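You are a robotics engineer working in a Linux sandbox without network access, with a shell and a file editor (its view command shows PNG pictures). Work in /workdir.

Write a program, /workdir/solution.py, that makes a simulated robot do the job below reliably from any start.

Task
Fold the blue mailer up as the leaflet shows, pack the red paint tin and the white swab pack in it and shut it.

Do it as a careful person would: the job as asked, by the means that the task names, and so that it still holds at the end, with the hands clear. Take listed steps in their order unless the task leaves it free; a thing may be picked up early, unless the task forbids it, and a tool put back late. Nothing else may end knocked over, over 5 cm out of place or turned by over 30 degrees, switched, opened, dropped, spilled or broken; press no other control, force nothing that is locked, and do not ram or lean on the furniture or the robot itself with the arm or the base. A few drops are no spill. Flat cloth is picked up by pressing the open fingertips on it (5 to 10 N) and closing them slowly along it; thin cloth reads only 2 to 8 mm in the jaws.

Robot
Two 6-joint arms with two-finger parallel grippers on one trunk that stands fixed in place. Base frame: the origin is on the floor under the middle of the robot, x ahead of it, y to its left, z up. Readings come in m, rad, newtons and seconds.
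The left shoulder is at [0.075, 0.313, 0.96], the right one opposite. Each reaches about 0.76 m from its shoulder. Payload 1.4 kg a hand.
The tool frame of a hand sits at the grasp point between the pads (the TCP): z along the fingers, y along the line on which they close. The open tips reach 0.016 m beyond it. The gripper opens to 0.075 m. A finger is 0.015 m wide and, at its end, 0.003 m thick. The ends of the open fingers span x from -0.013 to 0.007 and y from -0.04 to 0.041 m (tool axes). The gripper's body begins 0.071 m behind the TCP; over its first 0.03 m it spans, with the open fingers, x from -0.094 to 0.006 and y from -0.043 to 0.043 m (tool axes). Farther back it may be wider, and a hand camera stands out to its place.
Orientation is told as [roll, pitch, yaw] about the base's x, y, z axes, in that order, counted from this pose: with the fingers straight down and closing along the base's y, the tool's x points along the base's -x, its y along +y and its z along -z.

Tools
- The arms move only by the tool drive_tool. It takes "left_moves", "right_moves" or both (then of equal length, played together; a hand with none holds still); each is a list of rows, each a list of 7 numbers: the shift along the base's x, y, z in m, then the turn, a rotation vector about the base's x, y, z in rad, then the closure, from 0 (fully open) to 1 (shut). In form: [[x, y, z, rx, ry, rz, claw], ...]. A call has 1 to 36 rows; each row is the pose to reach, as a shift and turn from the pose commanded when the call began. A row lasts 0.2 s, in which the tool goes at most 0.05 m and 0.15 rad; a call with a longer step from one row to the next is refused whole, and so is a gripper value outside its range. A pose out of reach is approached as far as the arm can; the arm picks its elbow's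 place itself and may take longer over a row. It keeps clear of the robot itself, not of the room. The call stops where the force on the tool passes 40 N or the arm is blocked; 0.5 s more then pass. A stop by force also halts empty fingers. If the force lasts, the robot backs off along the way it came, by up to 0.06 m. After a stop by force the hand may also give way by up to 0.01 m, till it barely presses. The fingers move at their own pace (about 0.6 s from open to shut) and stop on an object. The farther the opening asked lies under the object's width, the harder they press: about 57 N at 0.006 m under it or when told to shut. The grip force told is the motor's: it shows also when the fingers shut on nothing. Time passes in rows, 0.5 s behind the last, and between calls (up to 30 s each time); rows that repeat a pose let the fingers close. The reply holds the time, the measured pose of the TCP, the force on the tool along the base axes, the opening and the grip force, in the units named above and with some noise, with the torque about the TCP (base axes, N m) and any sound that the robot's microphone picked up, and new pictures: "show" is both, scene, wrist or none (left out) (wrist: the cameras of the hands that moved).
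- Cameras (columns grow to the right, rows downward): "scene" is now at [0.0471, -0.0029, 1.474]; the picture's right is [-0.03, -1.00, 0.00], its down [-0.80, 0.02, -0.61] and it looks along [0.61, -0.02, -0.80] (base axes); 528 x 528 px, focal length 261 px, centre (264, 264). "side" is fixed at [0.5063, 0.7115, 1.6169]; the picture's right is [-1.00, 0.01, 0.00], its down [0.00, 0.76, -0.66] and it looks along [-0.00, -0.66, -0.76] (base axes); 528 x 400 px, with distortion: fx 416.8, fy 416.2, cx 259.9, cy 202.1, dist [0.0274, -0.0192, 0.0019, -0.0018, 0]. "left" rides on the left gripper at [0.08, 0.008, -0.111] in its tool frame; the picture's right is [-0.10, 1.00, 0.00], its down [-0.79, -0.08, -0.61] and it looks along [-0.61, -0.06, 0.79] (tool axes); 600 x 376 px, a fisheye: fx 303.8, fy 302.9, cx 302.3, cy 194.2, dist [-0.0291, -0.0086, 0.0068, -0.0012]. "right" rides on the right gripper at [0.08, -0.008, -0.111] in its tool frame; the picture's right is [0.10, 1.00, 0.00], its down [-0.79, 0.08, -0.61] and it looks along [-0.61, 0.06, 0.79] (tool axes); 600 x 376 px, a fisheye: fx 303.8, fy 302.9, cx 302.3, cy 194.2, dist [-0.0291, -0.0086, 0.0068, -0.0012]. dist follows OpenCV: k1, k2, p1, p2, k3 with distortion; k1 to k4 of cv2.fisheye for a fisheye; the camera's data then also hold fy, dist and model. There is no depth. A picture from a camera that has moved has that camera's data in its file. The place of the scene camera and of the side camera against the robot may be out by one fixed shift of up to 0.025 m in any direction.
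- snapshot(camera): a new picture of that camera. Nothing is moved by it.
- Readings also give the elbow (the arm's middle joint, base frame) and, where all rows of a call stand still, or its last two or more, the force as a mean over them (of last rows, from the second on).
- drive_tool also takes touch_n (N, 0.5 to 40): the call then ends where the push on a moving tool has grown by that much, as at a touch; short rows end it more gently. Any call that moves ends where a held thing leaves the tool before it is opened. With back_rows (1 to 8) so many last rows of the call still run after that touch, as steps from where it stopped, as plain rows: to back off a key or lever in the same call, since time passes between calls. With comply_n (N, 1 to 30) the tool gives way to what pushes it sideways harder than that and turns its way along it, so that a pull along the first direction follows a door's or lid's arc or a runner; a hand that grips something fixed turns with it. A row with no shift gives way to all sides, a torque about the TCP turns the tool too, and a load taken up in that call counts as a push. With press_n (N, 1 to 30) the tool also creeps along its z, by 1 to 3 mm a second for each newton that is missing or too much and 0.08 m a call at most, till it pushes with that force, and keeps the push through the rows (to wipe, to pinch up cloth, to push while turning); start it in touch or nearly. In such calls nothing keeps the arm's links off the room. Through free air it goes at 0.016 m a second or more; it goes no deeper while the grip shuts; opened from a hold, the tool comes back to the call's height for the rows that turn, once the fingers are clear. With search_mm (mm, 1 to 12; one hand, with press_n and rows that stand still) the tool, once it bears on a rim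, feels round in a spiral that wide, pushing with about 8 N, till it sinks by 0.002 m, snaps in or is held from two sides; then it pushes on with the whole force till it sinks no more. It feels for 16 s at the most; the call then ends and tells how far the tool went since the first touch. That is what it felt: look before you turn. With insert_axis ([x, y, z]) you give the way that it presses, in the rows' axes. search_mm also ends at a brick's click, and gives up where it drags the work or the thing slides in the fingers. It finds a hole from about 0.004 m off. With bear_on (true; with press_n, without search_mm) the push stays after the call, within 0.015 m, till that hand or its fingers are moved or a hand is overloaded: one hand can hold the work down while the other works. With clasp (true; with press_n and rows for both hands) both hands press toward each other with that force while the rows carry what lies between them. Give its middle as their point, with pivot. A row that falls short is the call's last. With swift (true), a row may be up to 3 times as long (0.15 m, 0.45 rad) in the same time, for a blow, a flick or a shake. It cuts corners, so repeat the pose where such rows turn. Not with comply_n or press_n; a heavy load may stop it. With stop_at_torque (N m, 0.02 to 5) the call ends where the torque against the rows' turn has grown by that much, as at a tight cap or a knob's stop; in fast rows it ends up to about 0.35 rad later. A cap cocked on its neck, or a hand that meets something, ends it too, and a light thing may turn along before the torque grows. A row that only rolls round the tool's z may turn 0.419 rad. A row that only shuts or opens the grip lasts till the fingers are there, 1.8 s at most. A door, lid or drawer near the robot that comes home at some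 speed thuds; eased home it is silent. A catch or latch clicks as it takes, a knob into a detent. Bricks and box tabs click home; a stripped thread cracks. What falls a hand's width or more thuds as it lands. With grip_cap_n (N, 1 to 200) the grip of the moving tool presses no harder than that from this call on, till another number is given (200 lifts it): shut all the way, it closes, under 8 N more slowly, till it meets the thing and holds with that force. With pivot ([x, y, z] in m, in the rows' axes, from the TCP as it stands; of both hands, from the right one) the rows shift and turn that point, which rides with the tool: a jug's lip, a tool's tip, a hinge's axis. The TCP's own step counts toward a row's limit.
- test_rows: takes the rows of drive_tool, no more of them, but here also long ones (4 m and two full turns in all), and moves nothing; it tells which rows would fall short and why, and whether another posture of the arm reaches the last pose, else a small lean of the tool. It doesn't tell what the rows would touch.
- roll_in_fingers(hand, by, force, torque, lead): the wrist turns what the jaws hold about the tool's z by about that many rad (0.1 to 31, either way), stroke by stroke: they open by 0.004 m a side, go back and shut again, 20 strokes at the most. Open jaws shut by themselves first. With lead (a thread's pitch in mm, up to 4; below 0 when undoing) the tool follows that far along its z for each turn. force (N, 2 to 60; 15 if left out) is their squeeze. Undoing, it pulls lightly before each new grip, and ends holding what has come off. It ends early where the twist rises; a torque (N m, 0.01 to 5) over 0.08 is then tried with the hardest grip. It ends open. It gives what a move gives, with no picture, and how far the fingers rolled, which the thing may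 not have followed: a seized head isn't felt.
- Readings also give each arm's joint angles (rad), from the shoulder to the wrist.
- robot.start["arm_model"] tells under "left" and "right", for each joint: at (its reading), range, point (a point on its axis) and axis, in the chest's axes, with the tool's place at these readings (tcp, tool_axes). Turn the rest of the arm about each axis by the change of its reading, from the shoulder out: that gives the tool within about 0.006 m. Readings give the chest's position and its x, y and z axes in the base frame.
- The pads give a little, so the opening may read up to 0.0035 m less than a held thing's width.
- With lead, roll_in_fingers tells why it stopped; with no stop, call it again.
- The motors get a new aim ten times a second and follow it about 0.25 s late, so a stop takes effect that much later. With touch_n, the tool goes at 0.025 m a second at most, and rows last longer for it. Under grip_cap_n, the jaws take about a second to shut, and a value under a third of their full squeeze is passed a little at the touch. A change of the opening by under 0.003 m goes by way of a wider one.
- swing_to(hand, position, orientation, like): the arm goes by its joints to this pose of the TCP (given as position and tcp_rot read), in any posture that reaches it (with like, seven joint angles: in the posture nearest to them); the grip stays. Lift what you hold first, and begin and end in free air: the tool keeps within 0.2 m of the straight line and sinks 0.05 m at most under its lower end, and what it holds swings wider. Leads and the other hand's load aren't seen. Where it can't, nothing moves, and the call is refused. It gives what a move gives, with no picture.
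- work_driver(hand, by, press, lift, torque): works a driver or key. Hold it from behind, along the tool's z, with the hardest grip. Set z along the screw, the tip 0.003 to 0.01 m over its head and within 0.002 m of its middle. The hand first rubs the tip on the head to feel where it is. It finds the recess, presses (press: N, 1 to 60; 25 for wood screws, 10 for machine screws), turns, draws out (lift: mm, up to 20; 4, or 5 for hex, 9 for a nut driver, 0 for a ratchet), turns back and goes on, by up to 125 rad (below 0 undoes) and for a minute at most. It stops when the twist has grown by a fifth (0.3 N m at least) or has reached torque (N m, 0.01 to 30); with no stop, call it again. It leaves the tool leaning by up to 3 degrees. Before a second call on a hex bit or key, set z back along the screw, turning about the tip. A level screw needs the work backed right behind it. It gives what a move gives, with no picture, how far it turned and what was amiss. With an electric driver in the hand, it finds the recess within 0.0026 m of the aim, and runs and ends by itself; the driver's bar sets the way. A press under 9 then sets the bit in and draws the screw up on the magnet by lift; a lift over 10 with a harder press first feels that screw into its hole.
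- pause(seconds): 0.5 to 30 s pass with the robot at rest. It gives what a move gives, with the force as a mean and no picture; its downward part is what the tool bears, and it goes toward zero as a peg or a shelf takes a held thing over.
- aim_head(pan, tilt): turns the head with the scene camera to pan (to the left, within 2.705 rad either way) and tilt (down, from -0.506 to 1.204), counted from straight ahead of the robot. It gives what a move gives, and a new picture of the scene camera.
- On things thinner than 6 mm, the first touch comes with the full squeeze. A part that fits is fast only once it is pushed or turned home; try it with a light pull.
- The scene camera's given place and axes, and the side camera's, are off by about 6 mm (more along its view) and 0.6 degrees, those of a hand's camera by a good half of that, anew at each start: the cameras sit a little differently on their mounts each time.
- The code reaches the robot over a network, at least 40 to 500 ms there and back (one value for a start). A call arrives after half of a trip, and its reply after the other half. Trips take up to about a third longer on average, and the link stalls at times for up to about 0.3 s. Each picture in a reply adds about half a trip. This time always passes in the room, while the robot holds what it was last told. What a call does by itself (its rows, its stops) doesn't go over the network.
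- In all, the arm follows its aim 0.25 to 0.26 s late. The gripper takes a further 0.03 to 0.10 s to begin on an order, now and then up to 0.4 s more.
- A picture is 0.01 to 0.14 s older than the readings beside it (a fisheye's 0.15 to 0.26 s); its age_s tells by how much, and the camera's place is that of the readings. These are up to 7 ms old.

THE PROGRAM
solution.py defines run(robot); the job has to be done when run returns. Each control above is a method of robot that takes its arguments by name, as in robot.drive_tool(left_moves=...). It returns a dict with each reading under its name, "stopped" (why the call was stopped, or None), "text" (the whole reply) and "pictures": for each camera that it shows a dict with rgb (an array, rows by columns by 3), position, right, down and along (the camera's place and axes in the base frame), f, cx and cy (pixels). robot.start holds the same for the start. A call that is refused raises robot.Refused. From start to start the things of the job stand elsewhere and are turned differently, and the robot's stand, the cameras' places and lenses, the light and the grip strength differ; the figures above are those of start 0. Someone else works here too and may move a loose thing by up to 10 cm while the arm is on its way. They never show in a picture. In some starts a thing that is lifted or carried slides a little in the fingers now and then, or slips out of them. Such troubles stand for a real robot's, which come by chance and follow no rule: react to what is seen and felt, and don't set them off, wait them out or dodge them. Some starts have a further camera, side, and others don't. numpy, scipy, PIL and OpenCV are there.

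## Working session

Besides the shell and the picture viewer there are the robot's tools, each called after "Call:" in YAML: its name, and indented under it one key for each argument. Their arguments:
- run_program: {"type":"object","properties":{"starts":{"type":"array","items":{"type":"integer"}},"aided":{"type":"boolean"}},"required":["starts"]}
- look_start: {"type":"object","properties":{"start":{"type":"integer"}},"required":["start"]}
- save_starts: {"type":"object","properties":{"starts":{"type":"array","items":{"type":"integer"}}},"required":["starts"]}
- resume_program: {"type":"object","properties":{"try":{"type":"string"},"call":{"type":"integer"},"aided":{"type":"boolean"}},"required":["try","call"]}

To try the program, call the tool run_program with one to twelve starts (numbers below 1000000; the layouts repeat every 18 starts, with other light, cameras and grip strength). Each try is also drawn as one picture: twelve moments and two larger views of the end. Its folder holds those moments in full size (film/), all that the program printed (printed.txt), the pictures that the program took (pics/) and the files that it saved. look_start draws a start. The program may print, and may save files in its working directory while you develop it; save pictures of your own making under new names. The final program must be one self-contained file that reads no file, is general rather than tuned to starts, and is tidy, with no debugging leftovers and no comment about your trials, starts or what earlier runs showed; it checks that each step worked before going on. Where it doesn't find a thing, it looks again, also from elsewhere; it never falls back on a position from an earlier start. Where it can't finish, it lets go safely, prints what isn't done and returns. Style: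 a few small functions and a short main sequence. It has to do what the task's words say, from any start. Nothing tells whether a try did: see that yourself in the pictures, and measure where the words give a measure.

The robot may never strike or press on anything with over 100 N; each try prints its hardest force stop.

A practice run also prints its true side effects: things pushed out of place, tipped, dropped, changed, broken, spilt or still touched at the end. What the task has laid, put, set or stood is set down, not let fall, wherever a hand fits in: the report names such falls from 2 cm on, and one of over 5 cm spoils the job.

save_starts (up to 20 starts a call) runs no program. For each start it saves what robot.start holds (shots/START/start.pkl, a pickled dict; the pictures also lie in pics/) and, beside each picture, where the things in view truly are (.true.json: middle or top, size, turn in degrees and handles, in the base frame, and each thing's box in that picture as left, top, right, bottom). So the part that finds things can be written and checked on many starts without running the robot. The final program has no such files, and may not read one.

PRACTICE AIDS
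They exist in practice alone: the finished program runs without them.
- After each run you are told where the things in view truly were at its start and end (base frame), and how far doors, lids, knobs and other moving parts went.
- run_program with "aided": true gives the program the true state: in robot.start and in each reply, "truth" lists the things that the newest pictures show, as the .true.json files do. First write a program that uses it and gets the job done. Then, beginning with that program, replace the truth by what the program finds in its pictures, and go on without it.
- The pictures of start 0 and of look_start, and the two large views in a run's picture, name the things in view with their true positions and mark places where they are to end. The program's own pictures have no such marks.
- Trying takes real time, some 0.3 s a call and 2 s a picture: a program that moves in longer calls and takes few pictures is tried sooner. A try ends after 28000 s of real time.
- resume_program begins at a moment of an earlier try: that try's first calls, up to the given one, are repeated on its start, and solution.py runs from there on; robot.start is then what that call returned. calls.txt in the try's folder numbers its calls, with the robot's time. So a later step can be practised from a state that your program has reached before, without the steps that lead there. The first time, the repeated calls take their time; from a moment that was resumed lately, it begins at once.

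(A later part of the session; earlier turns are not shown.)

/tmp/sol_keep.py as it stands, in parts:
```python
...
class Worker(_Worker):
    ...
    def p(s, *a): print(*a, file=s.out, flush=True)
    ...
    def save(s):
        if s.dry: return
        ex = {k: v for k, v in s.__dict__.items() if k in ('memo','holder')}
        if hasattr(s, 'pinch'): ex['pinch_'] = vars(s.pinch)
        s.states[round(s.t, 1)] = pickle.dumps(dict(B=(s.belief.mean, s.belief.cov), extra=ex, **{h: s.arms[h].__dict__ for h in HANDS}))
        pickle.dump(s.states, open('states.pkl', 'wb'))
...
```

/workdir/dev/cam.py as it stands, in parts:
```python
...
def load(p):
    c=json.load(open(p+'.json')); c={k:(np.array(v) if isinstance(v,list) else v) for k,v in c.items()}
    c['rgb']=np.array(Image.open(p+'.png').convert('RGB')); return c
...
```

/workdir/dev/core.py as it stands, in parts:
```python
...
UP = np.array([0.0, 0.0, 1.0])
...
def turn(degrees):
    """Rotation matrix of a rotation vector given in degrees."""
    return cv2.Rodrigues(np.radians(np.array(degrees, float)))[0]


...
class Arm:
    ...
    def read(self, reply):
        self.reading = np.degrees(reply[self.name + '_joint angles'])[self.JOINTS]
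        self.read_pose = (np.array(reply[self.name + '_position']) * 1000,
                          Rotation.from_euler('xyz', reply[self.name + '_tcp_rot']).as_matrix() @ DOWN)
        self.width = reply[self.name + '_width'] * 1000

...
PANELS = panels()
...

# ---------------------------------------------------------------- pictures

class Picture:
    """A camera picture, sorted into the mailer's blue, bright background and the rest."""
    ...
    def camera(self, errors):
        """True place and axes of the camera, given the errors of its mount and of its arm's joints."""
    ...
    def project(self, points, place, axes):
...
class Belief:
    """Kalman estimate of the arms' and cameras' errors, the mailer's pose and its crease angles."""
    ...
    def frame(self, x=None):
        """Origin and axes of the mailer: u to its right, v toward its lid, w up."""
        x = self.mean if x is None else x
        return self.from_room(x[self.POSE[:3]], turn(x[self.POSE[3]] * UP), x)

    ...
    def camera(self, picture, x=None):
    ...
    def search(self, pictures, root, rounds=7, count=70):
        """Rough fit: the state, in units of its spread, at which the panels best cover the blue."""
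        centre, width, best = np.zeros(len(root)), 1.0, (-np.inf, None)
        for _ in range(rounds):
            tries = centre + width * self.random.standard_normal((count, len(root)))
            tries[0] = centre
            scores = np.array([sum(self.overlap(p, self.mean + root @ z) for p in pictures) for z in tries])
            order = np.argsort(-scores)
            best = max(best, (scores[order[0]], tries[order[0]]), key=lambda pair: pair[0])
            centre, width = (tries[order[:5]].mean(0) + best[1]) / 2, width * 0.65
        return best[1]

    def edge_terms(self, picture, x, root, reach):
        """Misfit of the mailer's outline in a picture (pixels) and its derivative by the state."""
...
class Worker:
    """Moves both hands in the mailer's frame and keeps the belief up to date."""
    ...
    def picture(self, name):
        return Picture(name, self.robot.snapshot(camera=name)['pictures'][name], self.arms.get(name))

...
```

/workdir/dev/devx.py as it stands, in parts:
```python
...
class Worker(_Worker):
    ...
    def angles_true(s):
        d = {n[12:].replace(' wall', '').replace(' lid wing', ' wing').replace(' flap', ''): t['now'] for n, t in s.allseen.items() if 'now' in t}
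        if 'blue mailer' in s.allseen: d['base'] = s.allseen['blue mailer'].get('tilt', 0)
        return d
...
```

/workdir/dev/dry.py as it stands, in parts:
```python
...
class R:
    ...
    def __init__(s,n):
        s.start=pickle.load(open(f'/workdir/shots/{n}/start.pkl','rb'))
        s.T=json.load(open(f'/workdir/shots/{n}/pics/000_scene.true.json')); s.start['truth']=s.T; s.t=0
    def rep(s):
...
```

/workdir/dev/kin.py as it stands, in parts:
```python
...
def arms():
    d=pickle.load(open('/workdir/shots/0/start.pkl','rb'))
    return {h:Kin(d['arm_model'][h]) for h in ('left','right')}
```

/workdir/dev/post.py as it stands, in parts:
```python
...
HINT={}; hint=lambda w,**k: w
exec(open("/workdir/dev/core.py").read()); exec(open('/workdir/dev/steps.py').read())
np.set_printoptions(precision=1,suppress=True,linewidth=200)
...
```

View /workdir/pics/a.png

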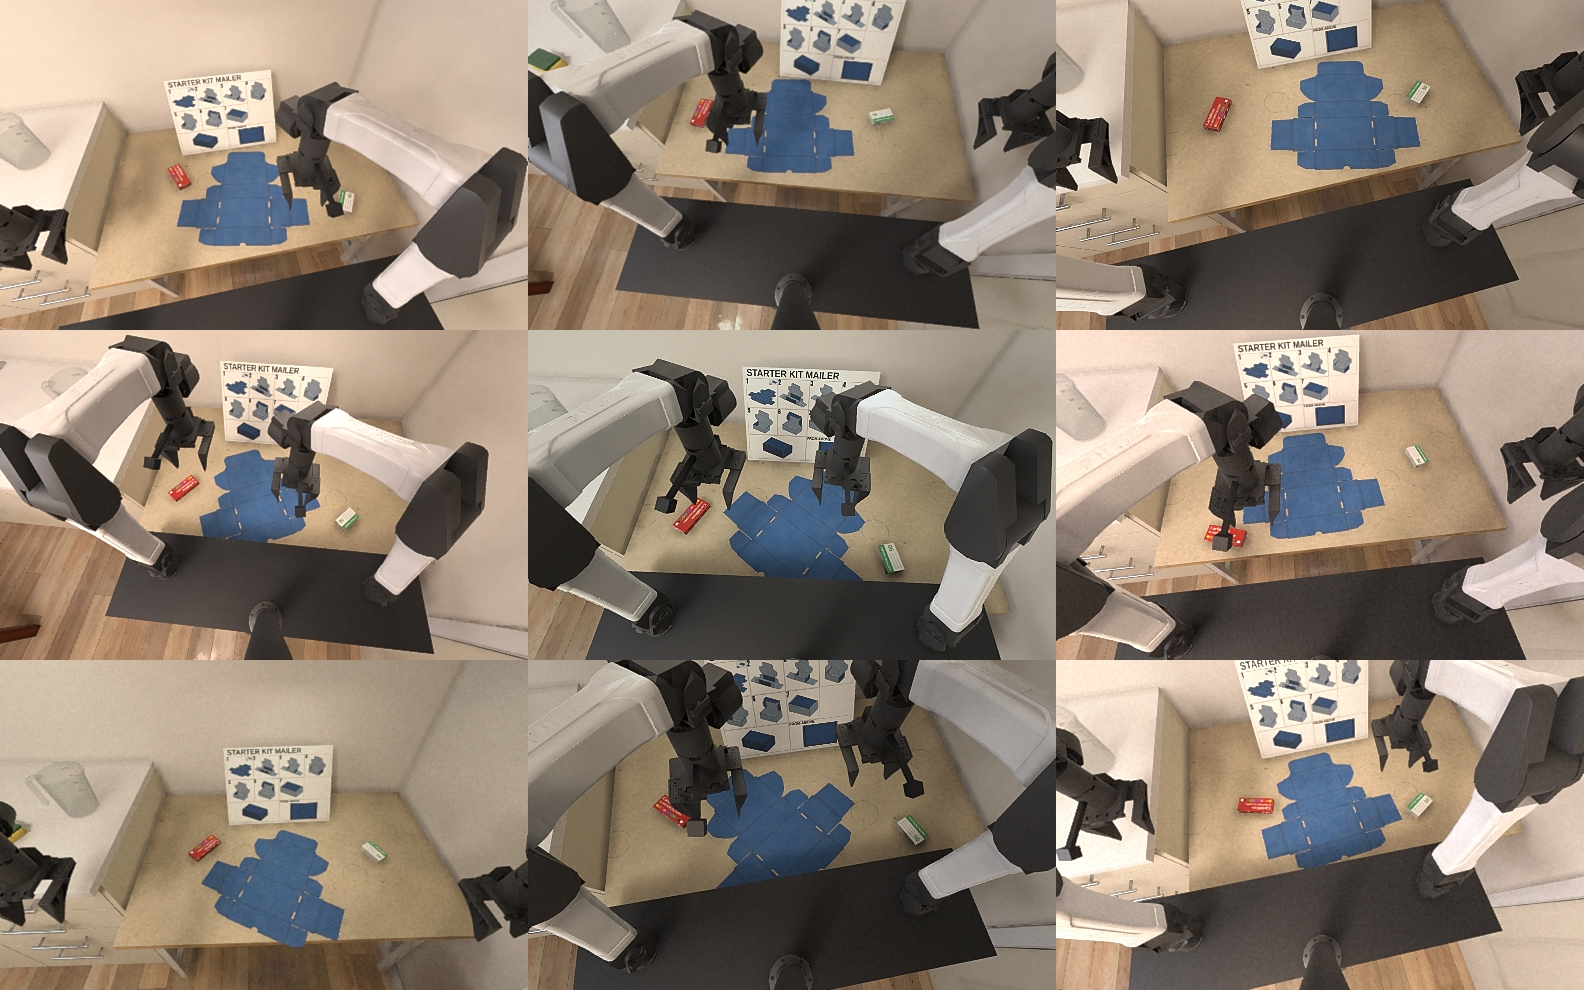

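```bash
cd /workdir; cat > /tmp/rect.py <<'E'
import json,numpy as np,pickle,cv2,sys
exec(open('/workdir/dev/core.py').read())
ims=[]
for n in range(18):
    st=pickle.load(open(f'/workdir/shots/{n}/start.pkl','rb')); p=Picture('scene',st['pictures']['scene'])
    X,Y=np.meshgrid(np.arange(900,100,-3.),np.arange(600,-600,-3.),indexing='ij')
    px=p.project(np.stack([X,Y,0*X+740],-1),p.place,p.axes).astype(np.float32)
    im=cv2.remap(st['pictures']['scene']['rgb'],px[...,0],px[...,1],cv2.INTER_LINEAR).copy()
    f=lambda x,y:(int((600-y)/3),int((900-x)/3))
    for pan in PANELS.values():
        cv2.polylines(im,[np.array([f(350+v,-u) for u,v in pan[3]])],True,(255,255,0),1)
    cv2.putText(im,str(n),(3,15),0,0.6,(255,0,0),2)
    ims.append(im)
W=np.vstack([np.hstack(ims[i*4:i*4+4]+[0*ims[0]]*(4-len(ims[i*4:i*4+4]))) for i in range(5)])
cv2.imwrite('/workdir/pics/a.png',W[...,::-1])
E
python3 /tmp/rect.py
```

```text
(no output)
```

View /workdir/pics/a.png

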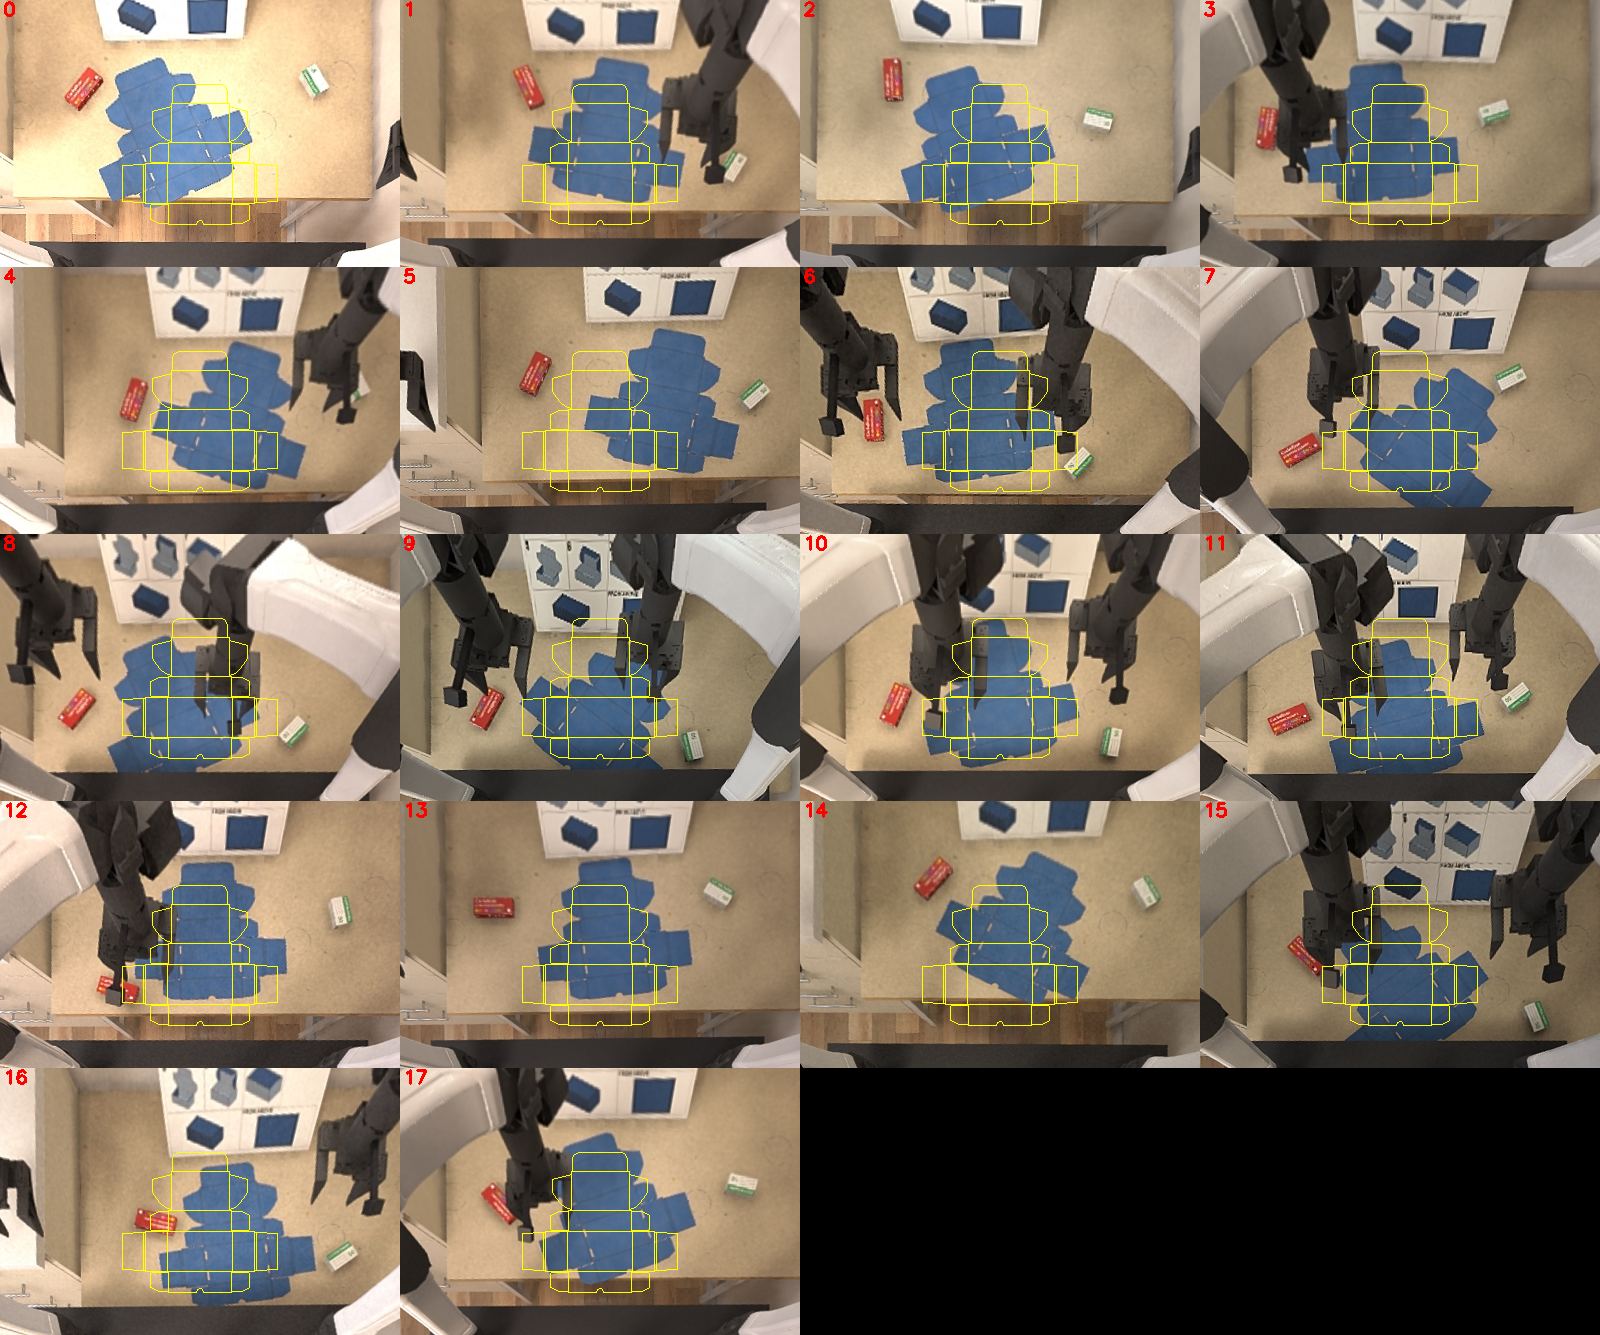

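```bash
cd /workdir; python3 - <<'E'
import json,glob
from PIL import Image
for n in (4,5,16,13):
  for f in glob.glob(f'shots/{n}/pics/*.true.json'):
    T=json.load(open(f)); T=T['things'] if isinstance(T,dict) else T
    for t in T:
        if not t['name'].startswith(('blue','red','white')): print(n,f[-16:],t)
print([n for n in range(18) if glob.glob(f'shots/{n}/pics/*side.png')])
W=Image.new('RGB',(528*3,528*2))
for i,f in enumerate(('5/pics/000_scene','16/pics/000_scene','4/pics/000_scene','5/pics/000_left','16/pics/000_left','0/pics/000_side')):
    W.paste(Image.open(f'shots/{f}.png'),(528*(i%3),528*(i//3)))
W.save('pics/a.png')
E
```

```text
4 0_side.true.json {'name': 'measuring jug', 'centre': [0.62, 0.6, 0.982], 'size': [0.173, 0.12, 0.145], 'yaw': 100.0, 'tilt': 0, 'foot_top_z': [0.91, 1.055], 'handles': [[0.606, 0.679, 0.99]]}
4 0_side.true.json {'name': 'sponge', 'centre': [0.5, 0.76, 0.926], 'corners': [[0.487, 0.812, 0.913], [0.457, 0.728, 0.913], [0.513, 0.708, 0.913], [0.544, 0.792, 0.927]], 'top_z': 0.942}
4 _scene.true.json {'name': 'measuring jug', 'centre': [0.62, 0.6, 0.982], 'size': [0.173, 0.12, 0.145], 'yaw': 100.0, 'tilt': 0, 'foot_top_z': [0.91, 1.055], 'handles': [[0.606, 0.679, 0.99]], 'box': [0, 172, 61, 224]}
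4 _scene.true.json {'name': 'sponge', 'centre': [0.5, 0.76, 0.926], 'corners': [[0.487, 0.812, 0.913], [0.457, 0.728, 0.913], [0.513, 0.708, 0.913], [0.544, 0.792, 0.927]], 'top_z': 0.942}
4 _right.true.json {'name': 'measuring jug', 'centre': [0.62, 0.6, 0.982], 'size': [0.173, 0.12, 0.145], 'yaw': 100.0, 'tilt': 0, 'foot_top_z': [0.91, 1.055], 'handles': [[0.606, 0.679, 0.99]], 'box': [602, 260, 628, 316]}
4 _right.true.json {'name': 'sponge', 'centre': [0.5, 0.76, 0.926], 'corners': [[0.487, 0.812, 0.913], [0.457, 0.728, 0.913], [0.513, 0.708, 0.913], [0.544, 0.792, 0.927]], 'top_z': 0.942}
4 0_left.true.json {'name': 'measuring jug', 'centre': [0.62, 0.6, 0.982], 'size': [0.173, 0.12, 0.145], 'yaw': 100.0, 'tilt': 0, 'foot_top_z': [0.91, 1.055], 'handles': [[0.606, 0.679, 0.99]], 'box': [395, 288, 573, 450]}
4 0_left.true.json {'name': 'sponge', 'centre': [0.5, 0.76, 0.926], 'corners': [[0.487, 0.812, 0.913], [0.457, 0.728, 0.913], [0.513, 0.708, 0.913], [0.544, 0.792, 0.927]], 'top_z': 0.942, 'box': [555, 202, 629, 281]}
5 0_side.true.json {'name': 'measuring jug', 'centre': [0.67, 0.55, 0.982], 'size': [0.173, 0.12, 0.145], 'yaw': 100.0, 'tilt': 0, 'foot_top_z': [0.91, 1.055], 'handles': [[0.656, 0.629, 0.99]], 'box': [-13, 240, 10, 318]}
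5 0_side.true.json {'name': 'sponge', 'centre': [0.55, 0.71, 0.926], 'corners': [[0.537, 0.762, 0.913], [0.507, 0.678, 0.913], [0.563, 0.658, 0.913], [0.594, 0.742, 0.927]], 'top_z': 0.942}
5 _scene.true.json {'name': 'measuring jug', 'centre': [0.67, 0.55, 0.982], 'size': [0.173, 0.12, 0.145], 'yaw': 100.0, 'tilt': 0, 'foot_top_z': [0.91, 1.055], 'handles': [[0.656, 0.629, 0.99]], 'box': [0, 133, 29, 184]}
5 _scene.true.json {'name': 'sponge', 'centre': [0.55, 0.71, 0.926], 'corners': [[0.537, 0.762, 0.913], [0.507, 0.678, 0.913], [0.563, 0.658, 0.913], [0.594, 0.742, 0.927]], 'top_z': 0.942}
5 _right.true.json {'name': 'measuring jug', 'centre': [0.67, 0.55, 0.982], 'size': [0.173, 0.12, 0.145], 'yaw': 100.0, 'tilt': 0, 'foot_top_z': [0.91, 1.055], 'handles': [[0.656, 0.629, 0.99]], 'box': [605, 289, 624, 326]}
5 _right.true.json {'name': 'sponge', 'centre': [0.55, 0.71, 0.926], 'corners': [[0.537, 0.762, 0.913], [0.507, 0.678, 0.913], [0.563, 0.658, 0.913], [0.594, 0.742, 0.927]], 'top_z': 0.942}
5 0_left.true.json {'name': 'measuring jug', 'centre': [0.67, 0.55, 0.982], 'size': [0.173, 0.12, 0.145], 'yaw': 100.0, 'tilt': 0, 'foot_top_z': [0.91, 1.055], 'handles': [[0.656, 0.629, 0.99]], 'box': [397, 326, 529, 438]}
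5 0_left.true.json {'name': 'sponge', 'centre': [0.55, 0.71, 0.926], 'corners': [[0.537, 0.762, 0.913], [0.507, 0.678, 0.913], [0.563, 0.658, 0.913], [0.594, 0.742, 0.927]], 'top_z': 0.942, 'box': [518, 248, 588, 313]}
16 0_side.true.json {'name': 'measuring jug', 'centre': [0.57, 0.55, 0.982], 'size': [0.173, 0.12, 0.145], 'yaw': 100.0, 'tilt': 0, 'foot_top_z': [0.91, 1.055], 'handles': [[0.556, 0.629, 0.99]]}
16 0_side.true.json {'name': 'sponge', 'centre': [0.45, 0.71, 0.926], 'corners': [[0.437, 0.762, 0.913], [0.407, 0.678, 0.913], [0.463, 0.658, 0.913], [0.494, 0.742, 0.927]], 'top_z': 0.942}
16 _scene.true.json {'name': 'measuring jug', 'centre': [0.57, 0.55, 0.982], 'size': [0.173, 0.12, 0.145], 'yaw': 100.0, 'tilt': 0, 'foot_top_z': [0.91, 1.055], 'handles': [[0.556, 0.629, 0.99]], 'box': [0, 136, 60, 204]}
16 _scene.true.json {'name': 'sponge', 'centre': [0.45, 0.71, 0.926], 'corners': [[0.437, 0.762, 0.913], [0.407, 0.678, 0.913], [0.463, 0.658, 0.913], [0.494, 0.742, 0.927]], 'top_z': 0.942}
16 _right.true.json {'name': 'measuring jug', 'centre': [0.57, 0.55, 0.982], 'size': [0.173, 0.12, 0.145], 'yaw': 100.0, 'tilt': 0, 'foot_top_z': [0.91, 1.055], 'handles': [[0.556, 0.629, 0.99]]}
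16 _right.true.json {'name': 'sponge', 'centre': [0.45, 0.71, 0.926], 'corners': [[0.437, 0.762, 0.913], [0.407, 0.678, 0.913], [0.463, 0.658, 0.913], [0.494, 0.742, 0.927]], 'top_z': 0.942}
16 0_left.true.json {'name': 'measuring jug', 'centre': [0.57, 0.55, 0.982], 'size': [0.173, 0.12, 0.145], 'yaw': 100.0, 'tilt': 0, 'foot_top_z': [0.91, 1.055], 'handles': [[0.556, 0.629, 0.99]], 'box': [398, 292, 572, 453]}
16 0_left.true.json {'name': 'sponge', 'centre': [0.45, 0.71, 0.926], 'corners': [[0.437, 0.762, 0.913], [0.407, 0.678, 0.913], [0.463, 0.658, 0.913], [0.494, 0.742, 0.927]], 'top_z': 0.942, 'box': [553, 216, 626, 294]}
13 0_side.true.json {'name': 'measuring jug', 'centre': [0.67, 0.65, 0.982], 'size': [0.173, 0.12, 0.145], 'yaw': 100.0, 'tilt': 0, 'foot_top_z': [0.91, 1.055], 'handles': [[0.656, 0.729, 0.99]]}
13 _scene.true.json {'name': 'measuring jug', 'centre': [0.67, 0.65, 0.982], 'size': [0.173, 0.12, 0.145], 'yaw': 100.0, 'tilt': 0, 'foot_top_z': [0.91, 1.055], 'handles': [[0.656, 0.729, 0.99]], 'box': [0, 170, 63, 234]}
13 _right.true.json {'name': 'measuring jug', 'centre': [0.67, 0.65, 0.982], 'size': [0.173, 0.12, 0.145], 'yaw': 100.0, 'tilt': 0, 'foot_top_z': [0.91, 1.055], 'handles': [[0.656, 0.729, 0.99]], 'box': [586, 300, 621, 360]}
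13 0_left.true.json {'name': 'measuring jug', 'centre': [0.67, 0.65, 0.982], 'size': [0.173, 0.12, 0.145], 'yaw': 100.0, 'tilt': 0, 'foot_top_z': [0.91, 1.055], 'handles': [[0.656, 0.729, 0.99]], 'box': [399, 331, 520, 433]}
[0, 1, 2, 3, 4, 5, 6, 7, 8, 9, 10, 11, 12, 13, 14, 15, 16, 17]
```

View /workdir/pics/a.png

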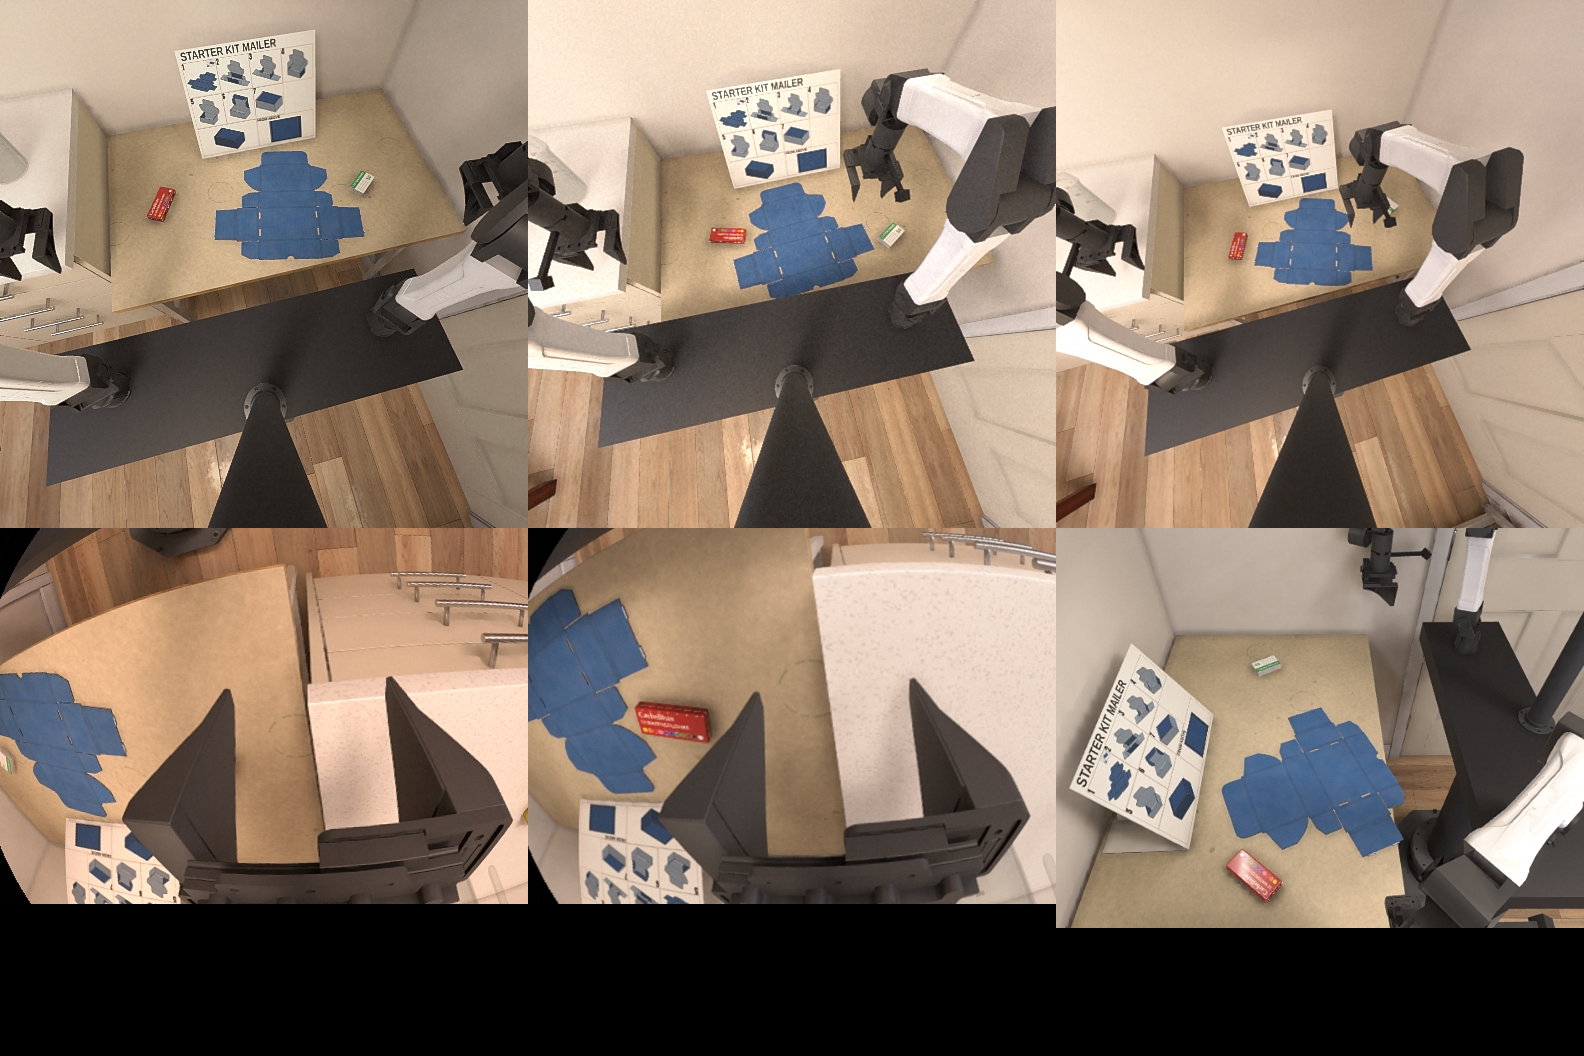

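```bash
cd /workdir
python3 - <<'E'
s=open('/workdir/dev/core.py').read()
s+='''

# ---------------------------------------------------------------- the things to pack

ITEMS = {'tin': (120, 52, 19), 'swab pack': (82, 50, 20)}


def find_item(belief, picture, item, height=0):
    """Middle (u, v) of an item that lies at this height and the direction of its length, or None."""
    length, width, thickness = ITEMS[item]
    (origin, frame), (place, axes) = belief.frame(), belief.camera(picture)
    grid = np.stack(np.meshgrid(np.arange(-700, 700, 2.0), np.arange(-300, 450, 2.0), height + thickness / 2), -1)[:, :, 0]
    points = grid @ frame.T + origin
    pixels = picture.project(points, place, axes).astype(np.float32)
    seen = cv2.remap(picture.clear, pixels, None, cv2.INTER_NEAREST) * ((points - place) @ axes[2] > 30) > 0
    rgb = cv2.remap(cv2.blur(picture.data['rgb'], (2, 2)), pixels + 0.5, None, cv2.INTER_LINEAR).astype(np.float32)
    light = rgb.sum(2) + 30
    redness, tint = (rgb[..., 0] - rgb[..., 1]) / light, (rgb[..., 2] - rgb[..., 0]) / light
    desk = seen & (tint < -0.02) & (np.hypot(grid[..., 0], 2 * grid[..., 1] - 200) < 480)
    if desk.sum() < 500:
        return None
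    redness, light = redness - np.median(redness[desk]), light / np.median(light[desk])
    if item == 'tin':
        mark = body = redness > 0.11
    else:
        mark = (redness < -0.07) & (rgb[..., 1] > rgb[..., 2] + 3)
        body = mark | (tint > np.median(tint[desk]) + 0.035) & (tint < 0.05) & (light > 0.6)
    mask = cv2.morphologyEx((body & seen).astype(np.uint8), cv2.MORPH_OPEN, np.ones((3, 3), np.uint8))
    mask = cv2.morphologyEx(mask, cv2.MORPH_CLOSE, np.ones((7, 7), np.uint8))
    best = (0.5, None)
    for contour in cv2.findContours(mask, cv2.RETR_EXTERNAL, cv2.CHAIN_APPROX_SIMPLE)[0]:
        (column, row), sides, angle = cv2.minAreaRect(contour)
        middle = grid[0, 0, :2] + [2 * column, 2 * row]
        angle += 90 * (sides[1] > sides[0])
        eye = ((place - origin) @ frame - [*middle, height]) @ turn(angle * UP)
        misfit = np.abs(np.log((2 * np.sort(sides)[::-1] + 2) / ([length, width] + thickness * np.abs(eye[:2] / eye[2])))).sum()
        inside = cv2.drawContours(np.zeros_like(mask), [contour], 0, 1, -1) > 0 if misfit < best[0] else None
        if inside is not None and mark[inside].mean() > 0.04:
            best = misfit, (*middle, angle)
    return best[1]
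'''
open('/workdir/dev/core.py','w').write(s)
E
cat > /tmp/ti.py <<'E'
import json,pickle,sys,time
exec(open('/workdir/dev/core.py').read().replace("    return best[1]\n\n","    return best[1]\n\n"))
class R: pass
for n in range(18):
    R.start=st=pickle.load(open(f'/workdir/shots/{n}/start.pkl','rb')); w=Worker(R); w.belief.mean[Belief.TRUNK]=0
    T=json.load(open(f'/workdir/shots/{n}/pics/000_scene.true.json')); T={t['name']:t for t in (T['things'] if isinstance(T,dict) else T)}
    m=T['blue mailer']; w.belief.mean[Belief.POSE]=m['centre'][0]*1000,m['centre'][1]*1000,740,-90; s=''
    for item,nm in (('tin','red paint tin'),('swab pack','white swab pack')):
        s+=' || '+item[:3]
        for c in ('scene','left','right'):
            p=Picture(c,st['pictures'][c],w.arms.get(c)); r=find_item(w.belief,p,item)
            if r is None: s+=f' {c[0]}:-'; continue
            o,f=w.belief.frame(); q=o+f@[r[0],r[1],0]; t=T[nm]
            s+=f" {c[0]}:{q[0]-t['centre'][0]*1000:.0f},{q[1]-t['centre'][1]*1000:.0f},{(r[2]-90-t['yaw']+90)%180-90:.0f}"
    print(n,s)
E
time python3 /tmp/ti.py; grep -h -i "tin\b\|swab" runs/057*/*.txt | grep -v "^\[" | cut -c1-200 | head -5; ls runs/057*
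```

```text
0  || tin s:-15,-0,-0 l:- r:-44,-44,2 || swa s:-17,14,2 l:- r:-
1  || tin s:-4,4,1 l:- r:- || swa s:-1,13,-1 l:- r:18,14,4
2  || tin s:-29,-8,0 l:- r:-14,-90,-10 || swa s:-27,7,-0 l:112,-117,12 r:-
3  || tin s:-18,-14,0 l:- r:- || swa s:-16,7,1 l:-15,17,1 r:-
4  || tin s:-6,3,1 l:-4,23,3 r:-55,-43,-3 || swa s:-13,4,-45 l:- r:-22,-6,-82
5  || tin s:-16,0,1 l:- r:-66,48,-3 || swa s:-2,18,1 l:21,28,-4 r:-24,38,4
6  || tin s:-1,-1,-1 l:-27,1,-3 r:6,70,7 || swa s:-2,5,-1 l:-14,-4,1 r:19,23,3
7  || tin s:-13,-15,1 l:-3,-5,3 r:- || swa s:- l:- r:-
8  || tin s:-6,-11,1 l:7,1,1 r:-22,-6,4 || swa s:-3,3,-1 l:- r:9,8,2
9  || tin s:4,-3,0 l:-1,6,9 r:-47,35,5 || swa s:7,7,0 l:73,6,4 r:15,8,4
10  || tin s:3,2,1 l:-21,-21,2 r:-51,-50,-6 || swa s:4,5,1 l:12,-61,3 r:-
11  || tin s:-10,-0,0 l:23,-25,-8 r:3,-25,-0 || swa s:-10,14,1 l:-71,-31,-7 r:-1,-1,1
12  || tin s:- l:-17,-8,5 r:-9,-84,-0 || swa s:-13,10,0 l:- r:-13,-28,-2
13  || tin s:-11,5,1 l:- r:43,28,-4 || swa s:-3,22,0 l:-15,-40,-1 r:-3,-8,-2
14  || tin s:-9,3,2 l:- r:40,-19,-4 || swa s:-13,11,-2 l:- r:-
15  || tin s:-12,1,-1 l:- r:-18,-40,-5 || swa s:-7,12,0 l:-20,-69,-5 r:-12,-4,61
16  || tin s:-6,-1,2 l:-8,15,1 r:-42,-4,4 || swa s:0,3,1 l:- r:-13,-2,4
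17  || tin s:-2,1,1 l:- r:-58,-99,-1 || swa s:6,5,1 l:-16,-5,-2 r:-29,-7,4
calls.txt
film
film.png
look0224.4_1.pkl
look0315.8_2.pkl
look0328.6_3.pkl
out.txt
pics
printed.txt
solution.py
states.pkl
real	0m8.412s
user	0m7.579s
sys	0m1.036s
```

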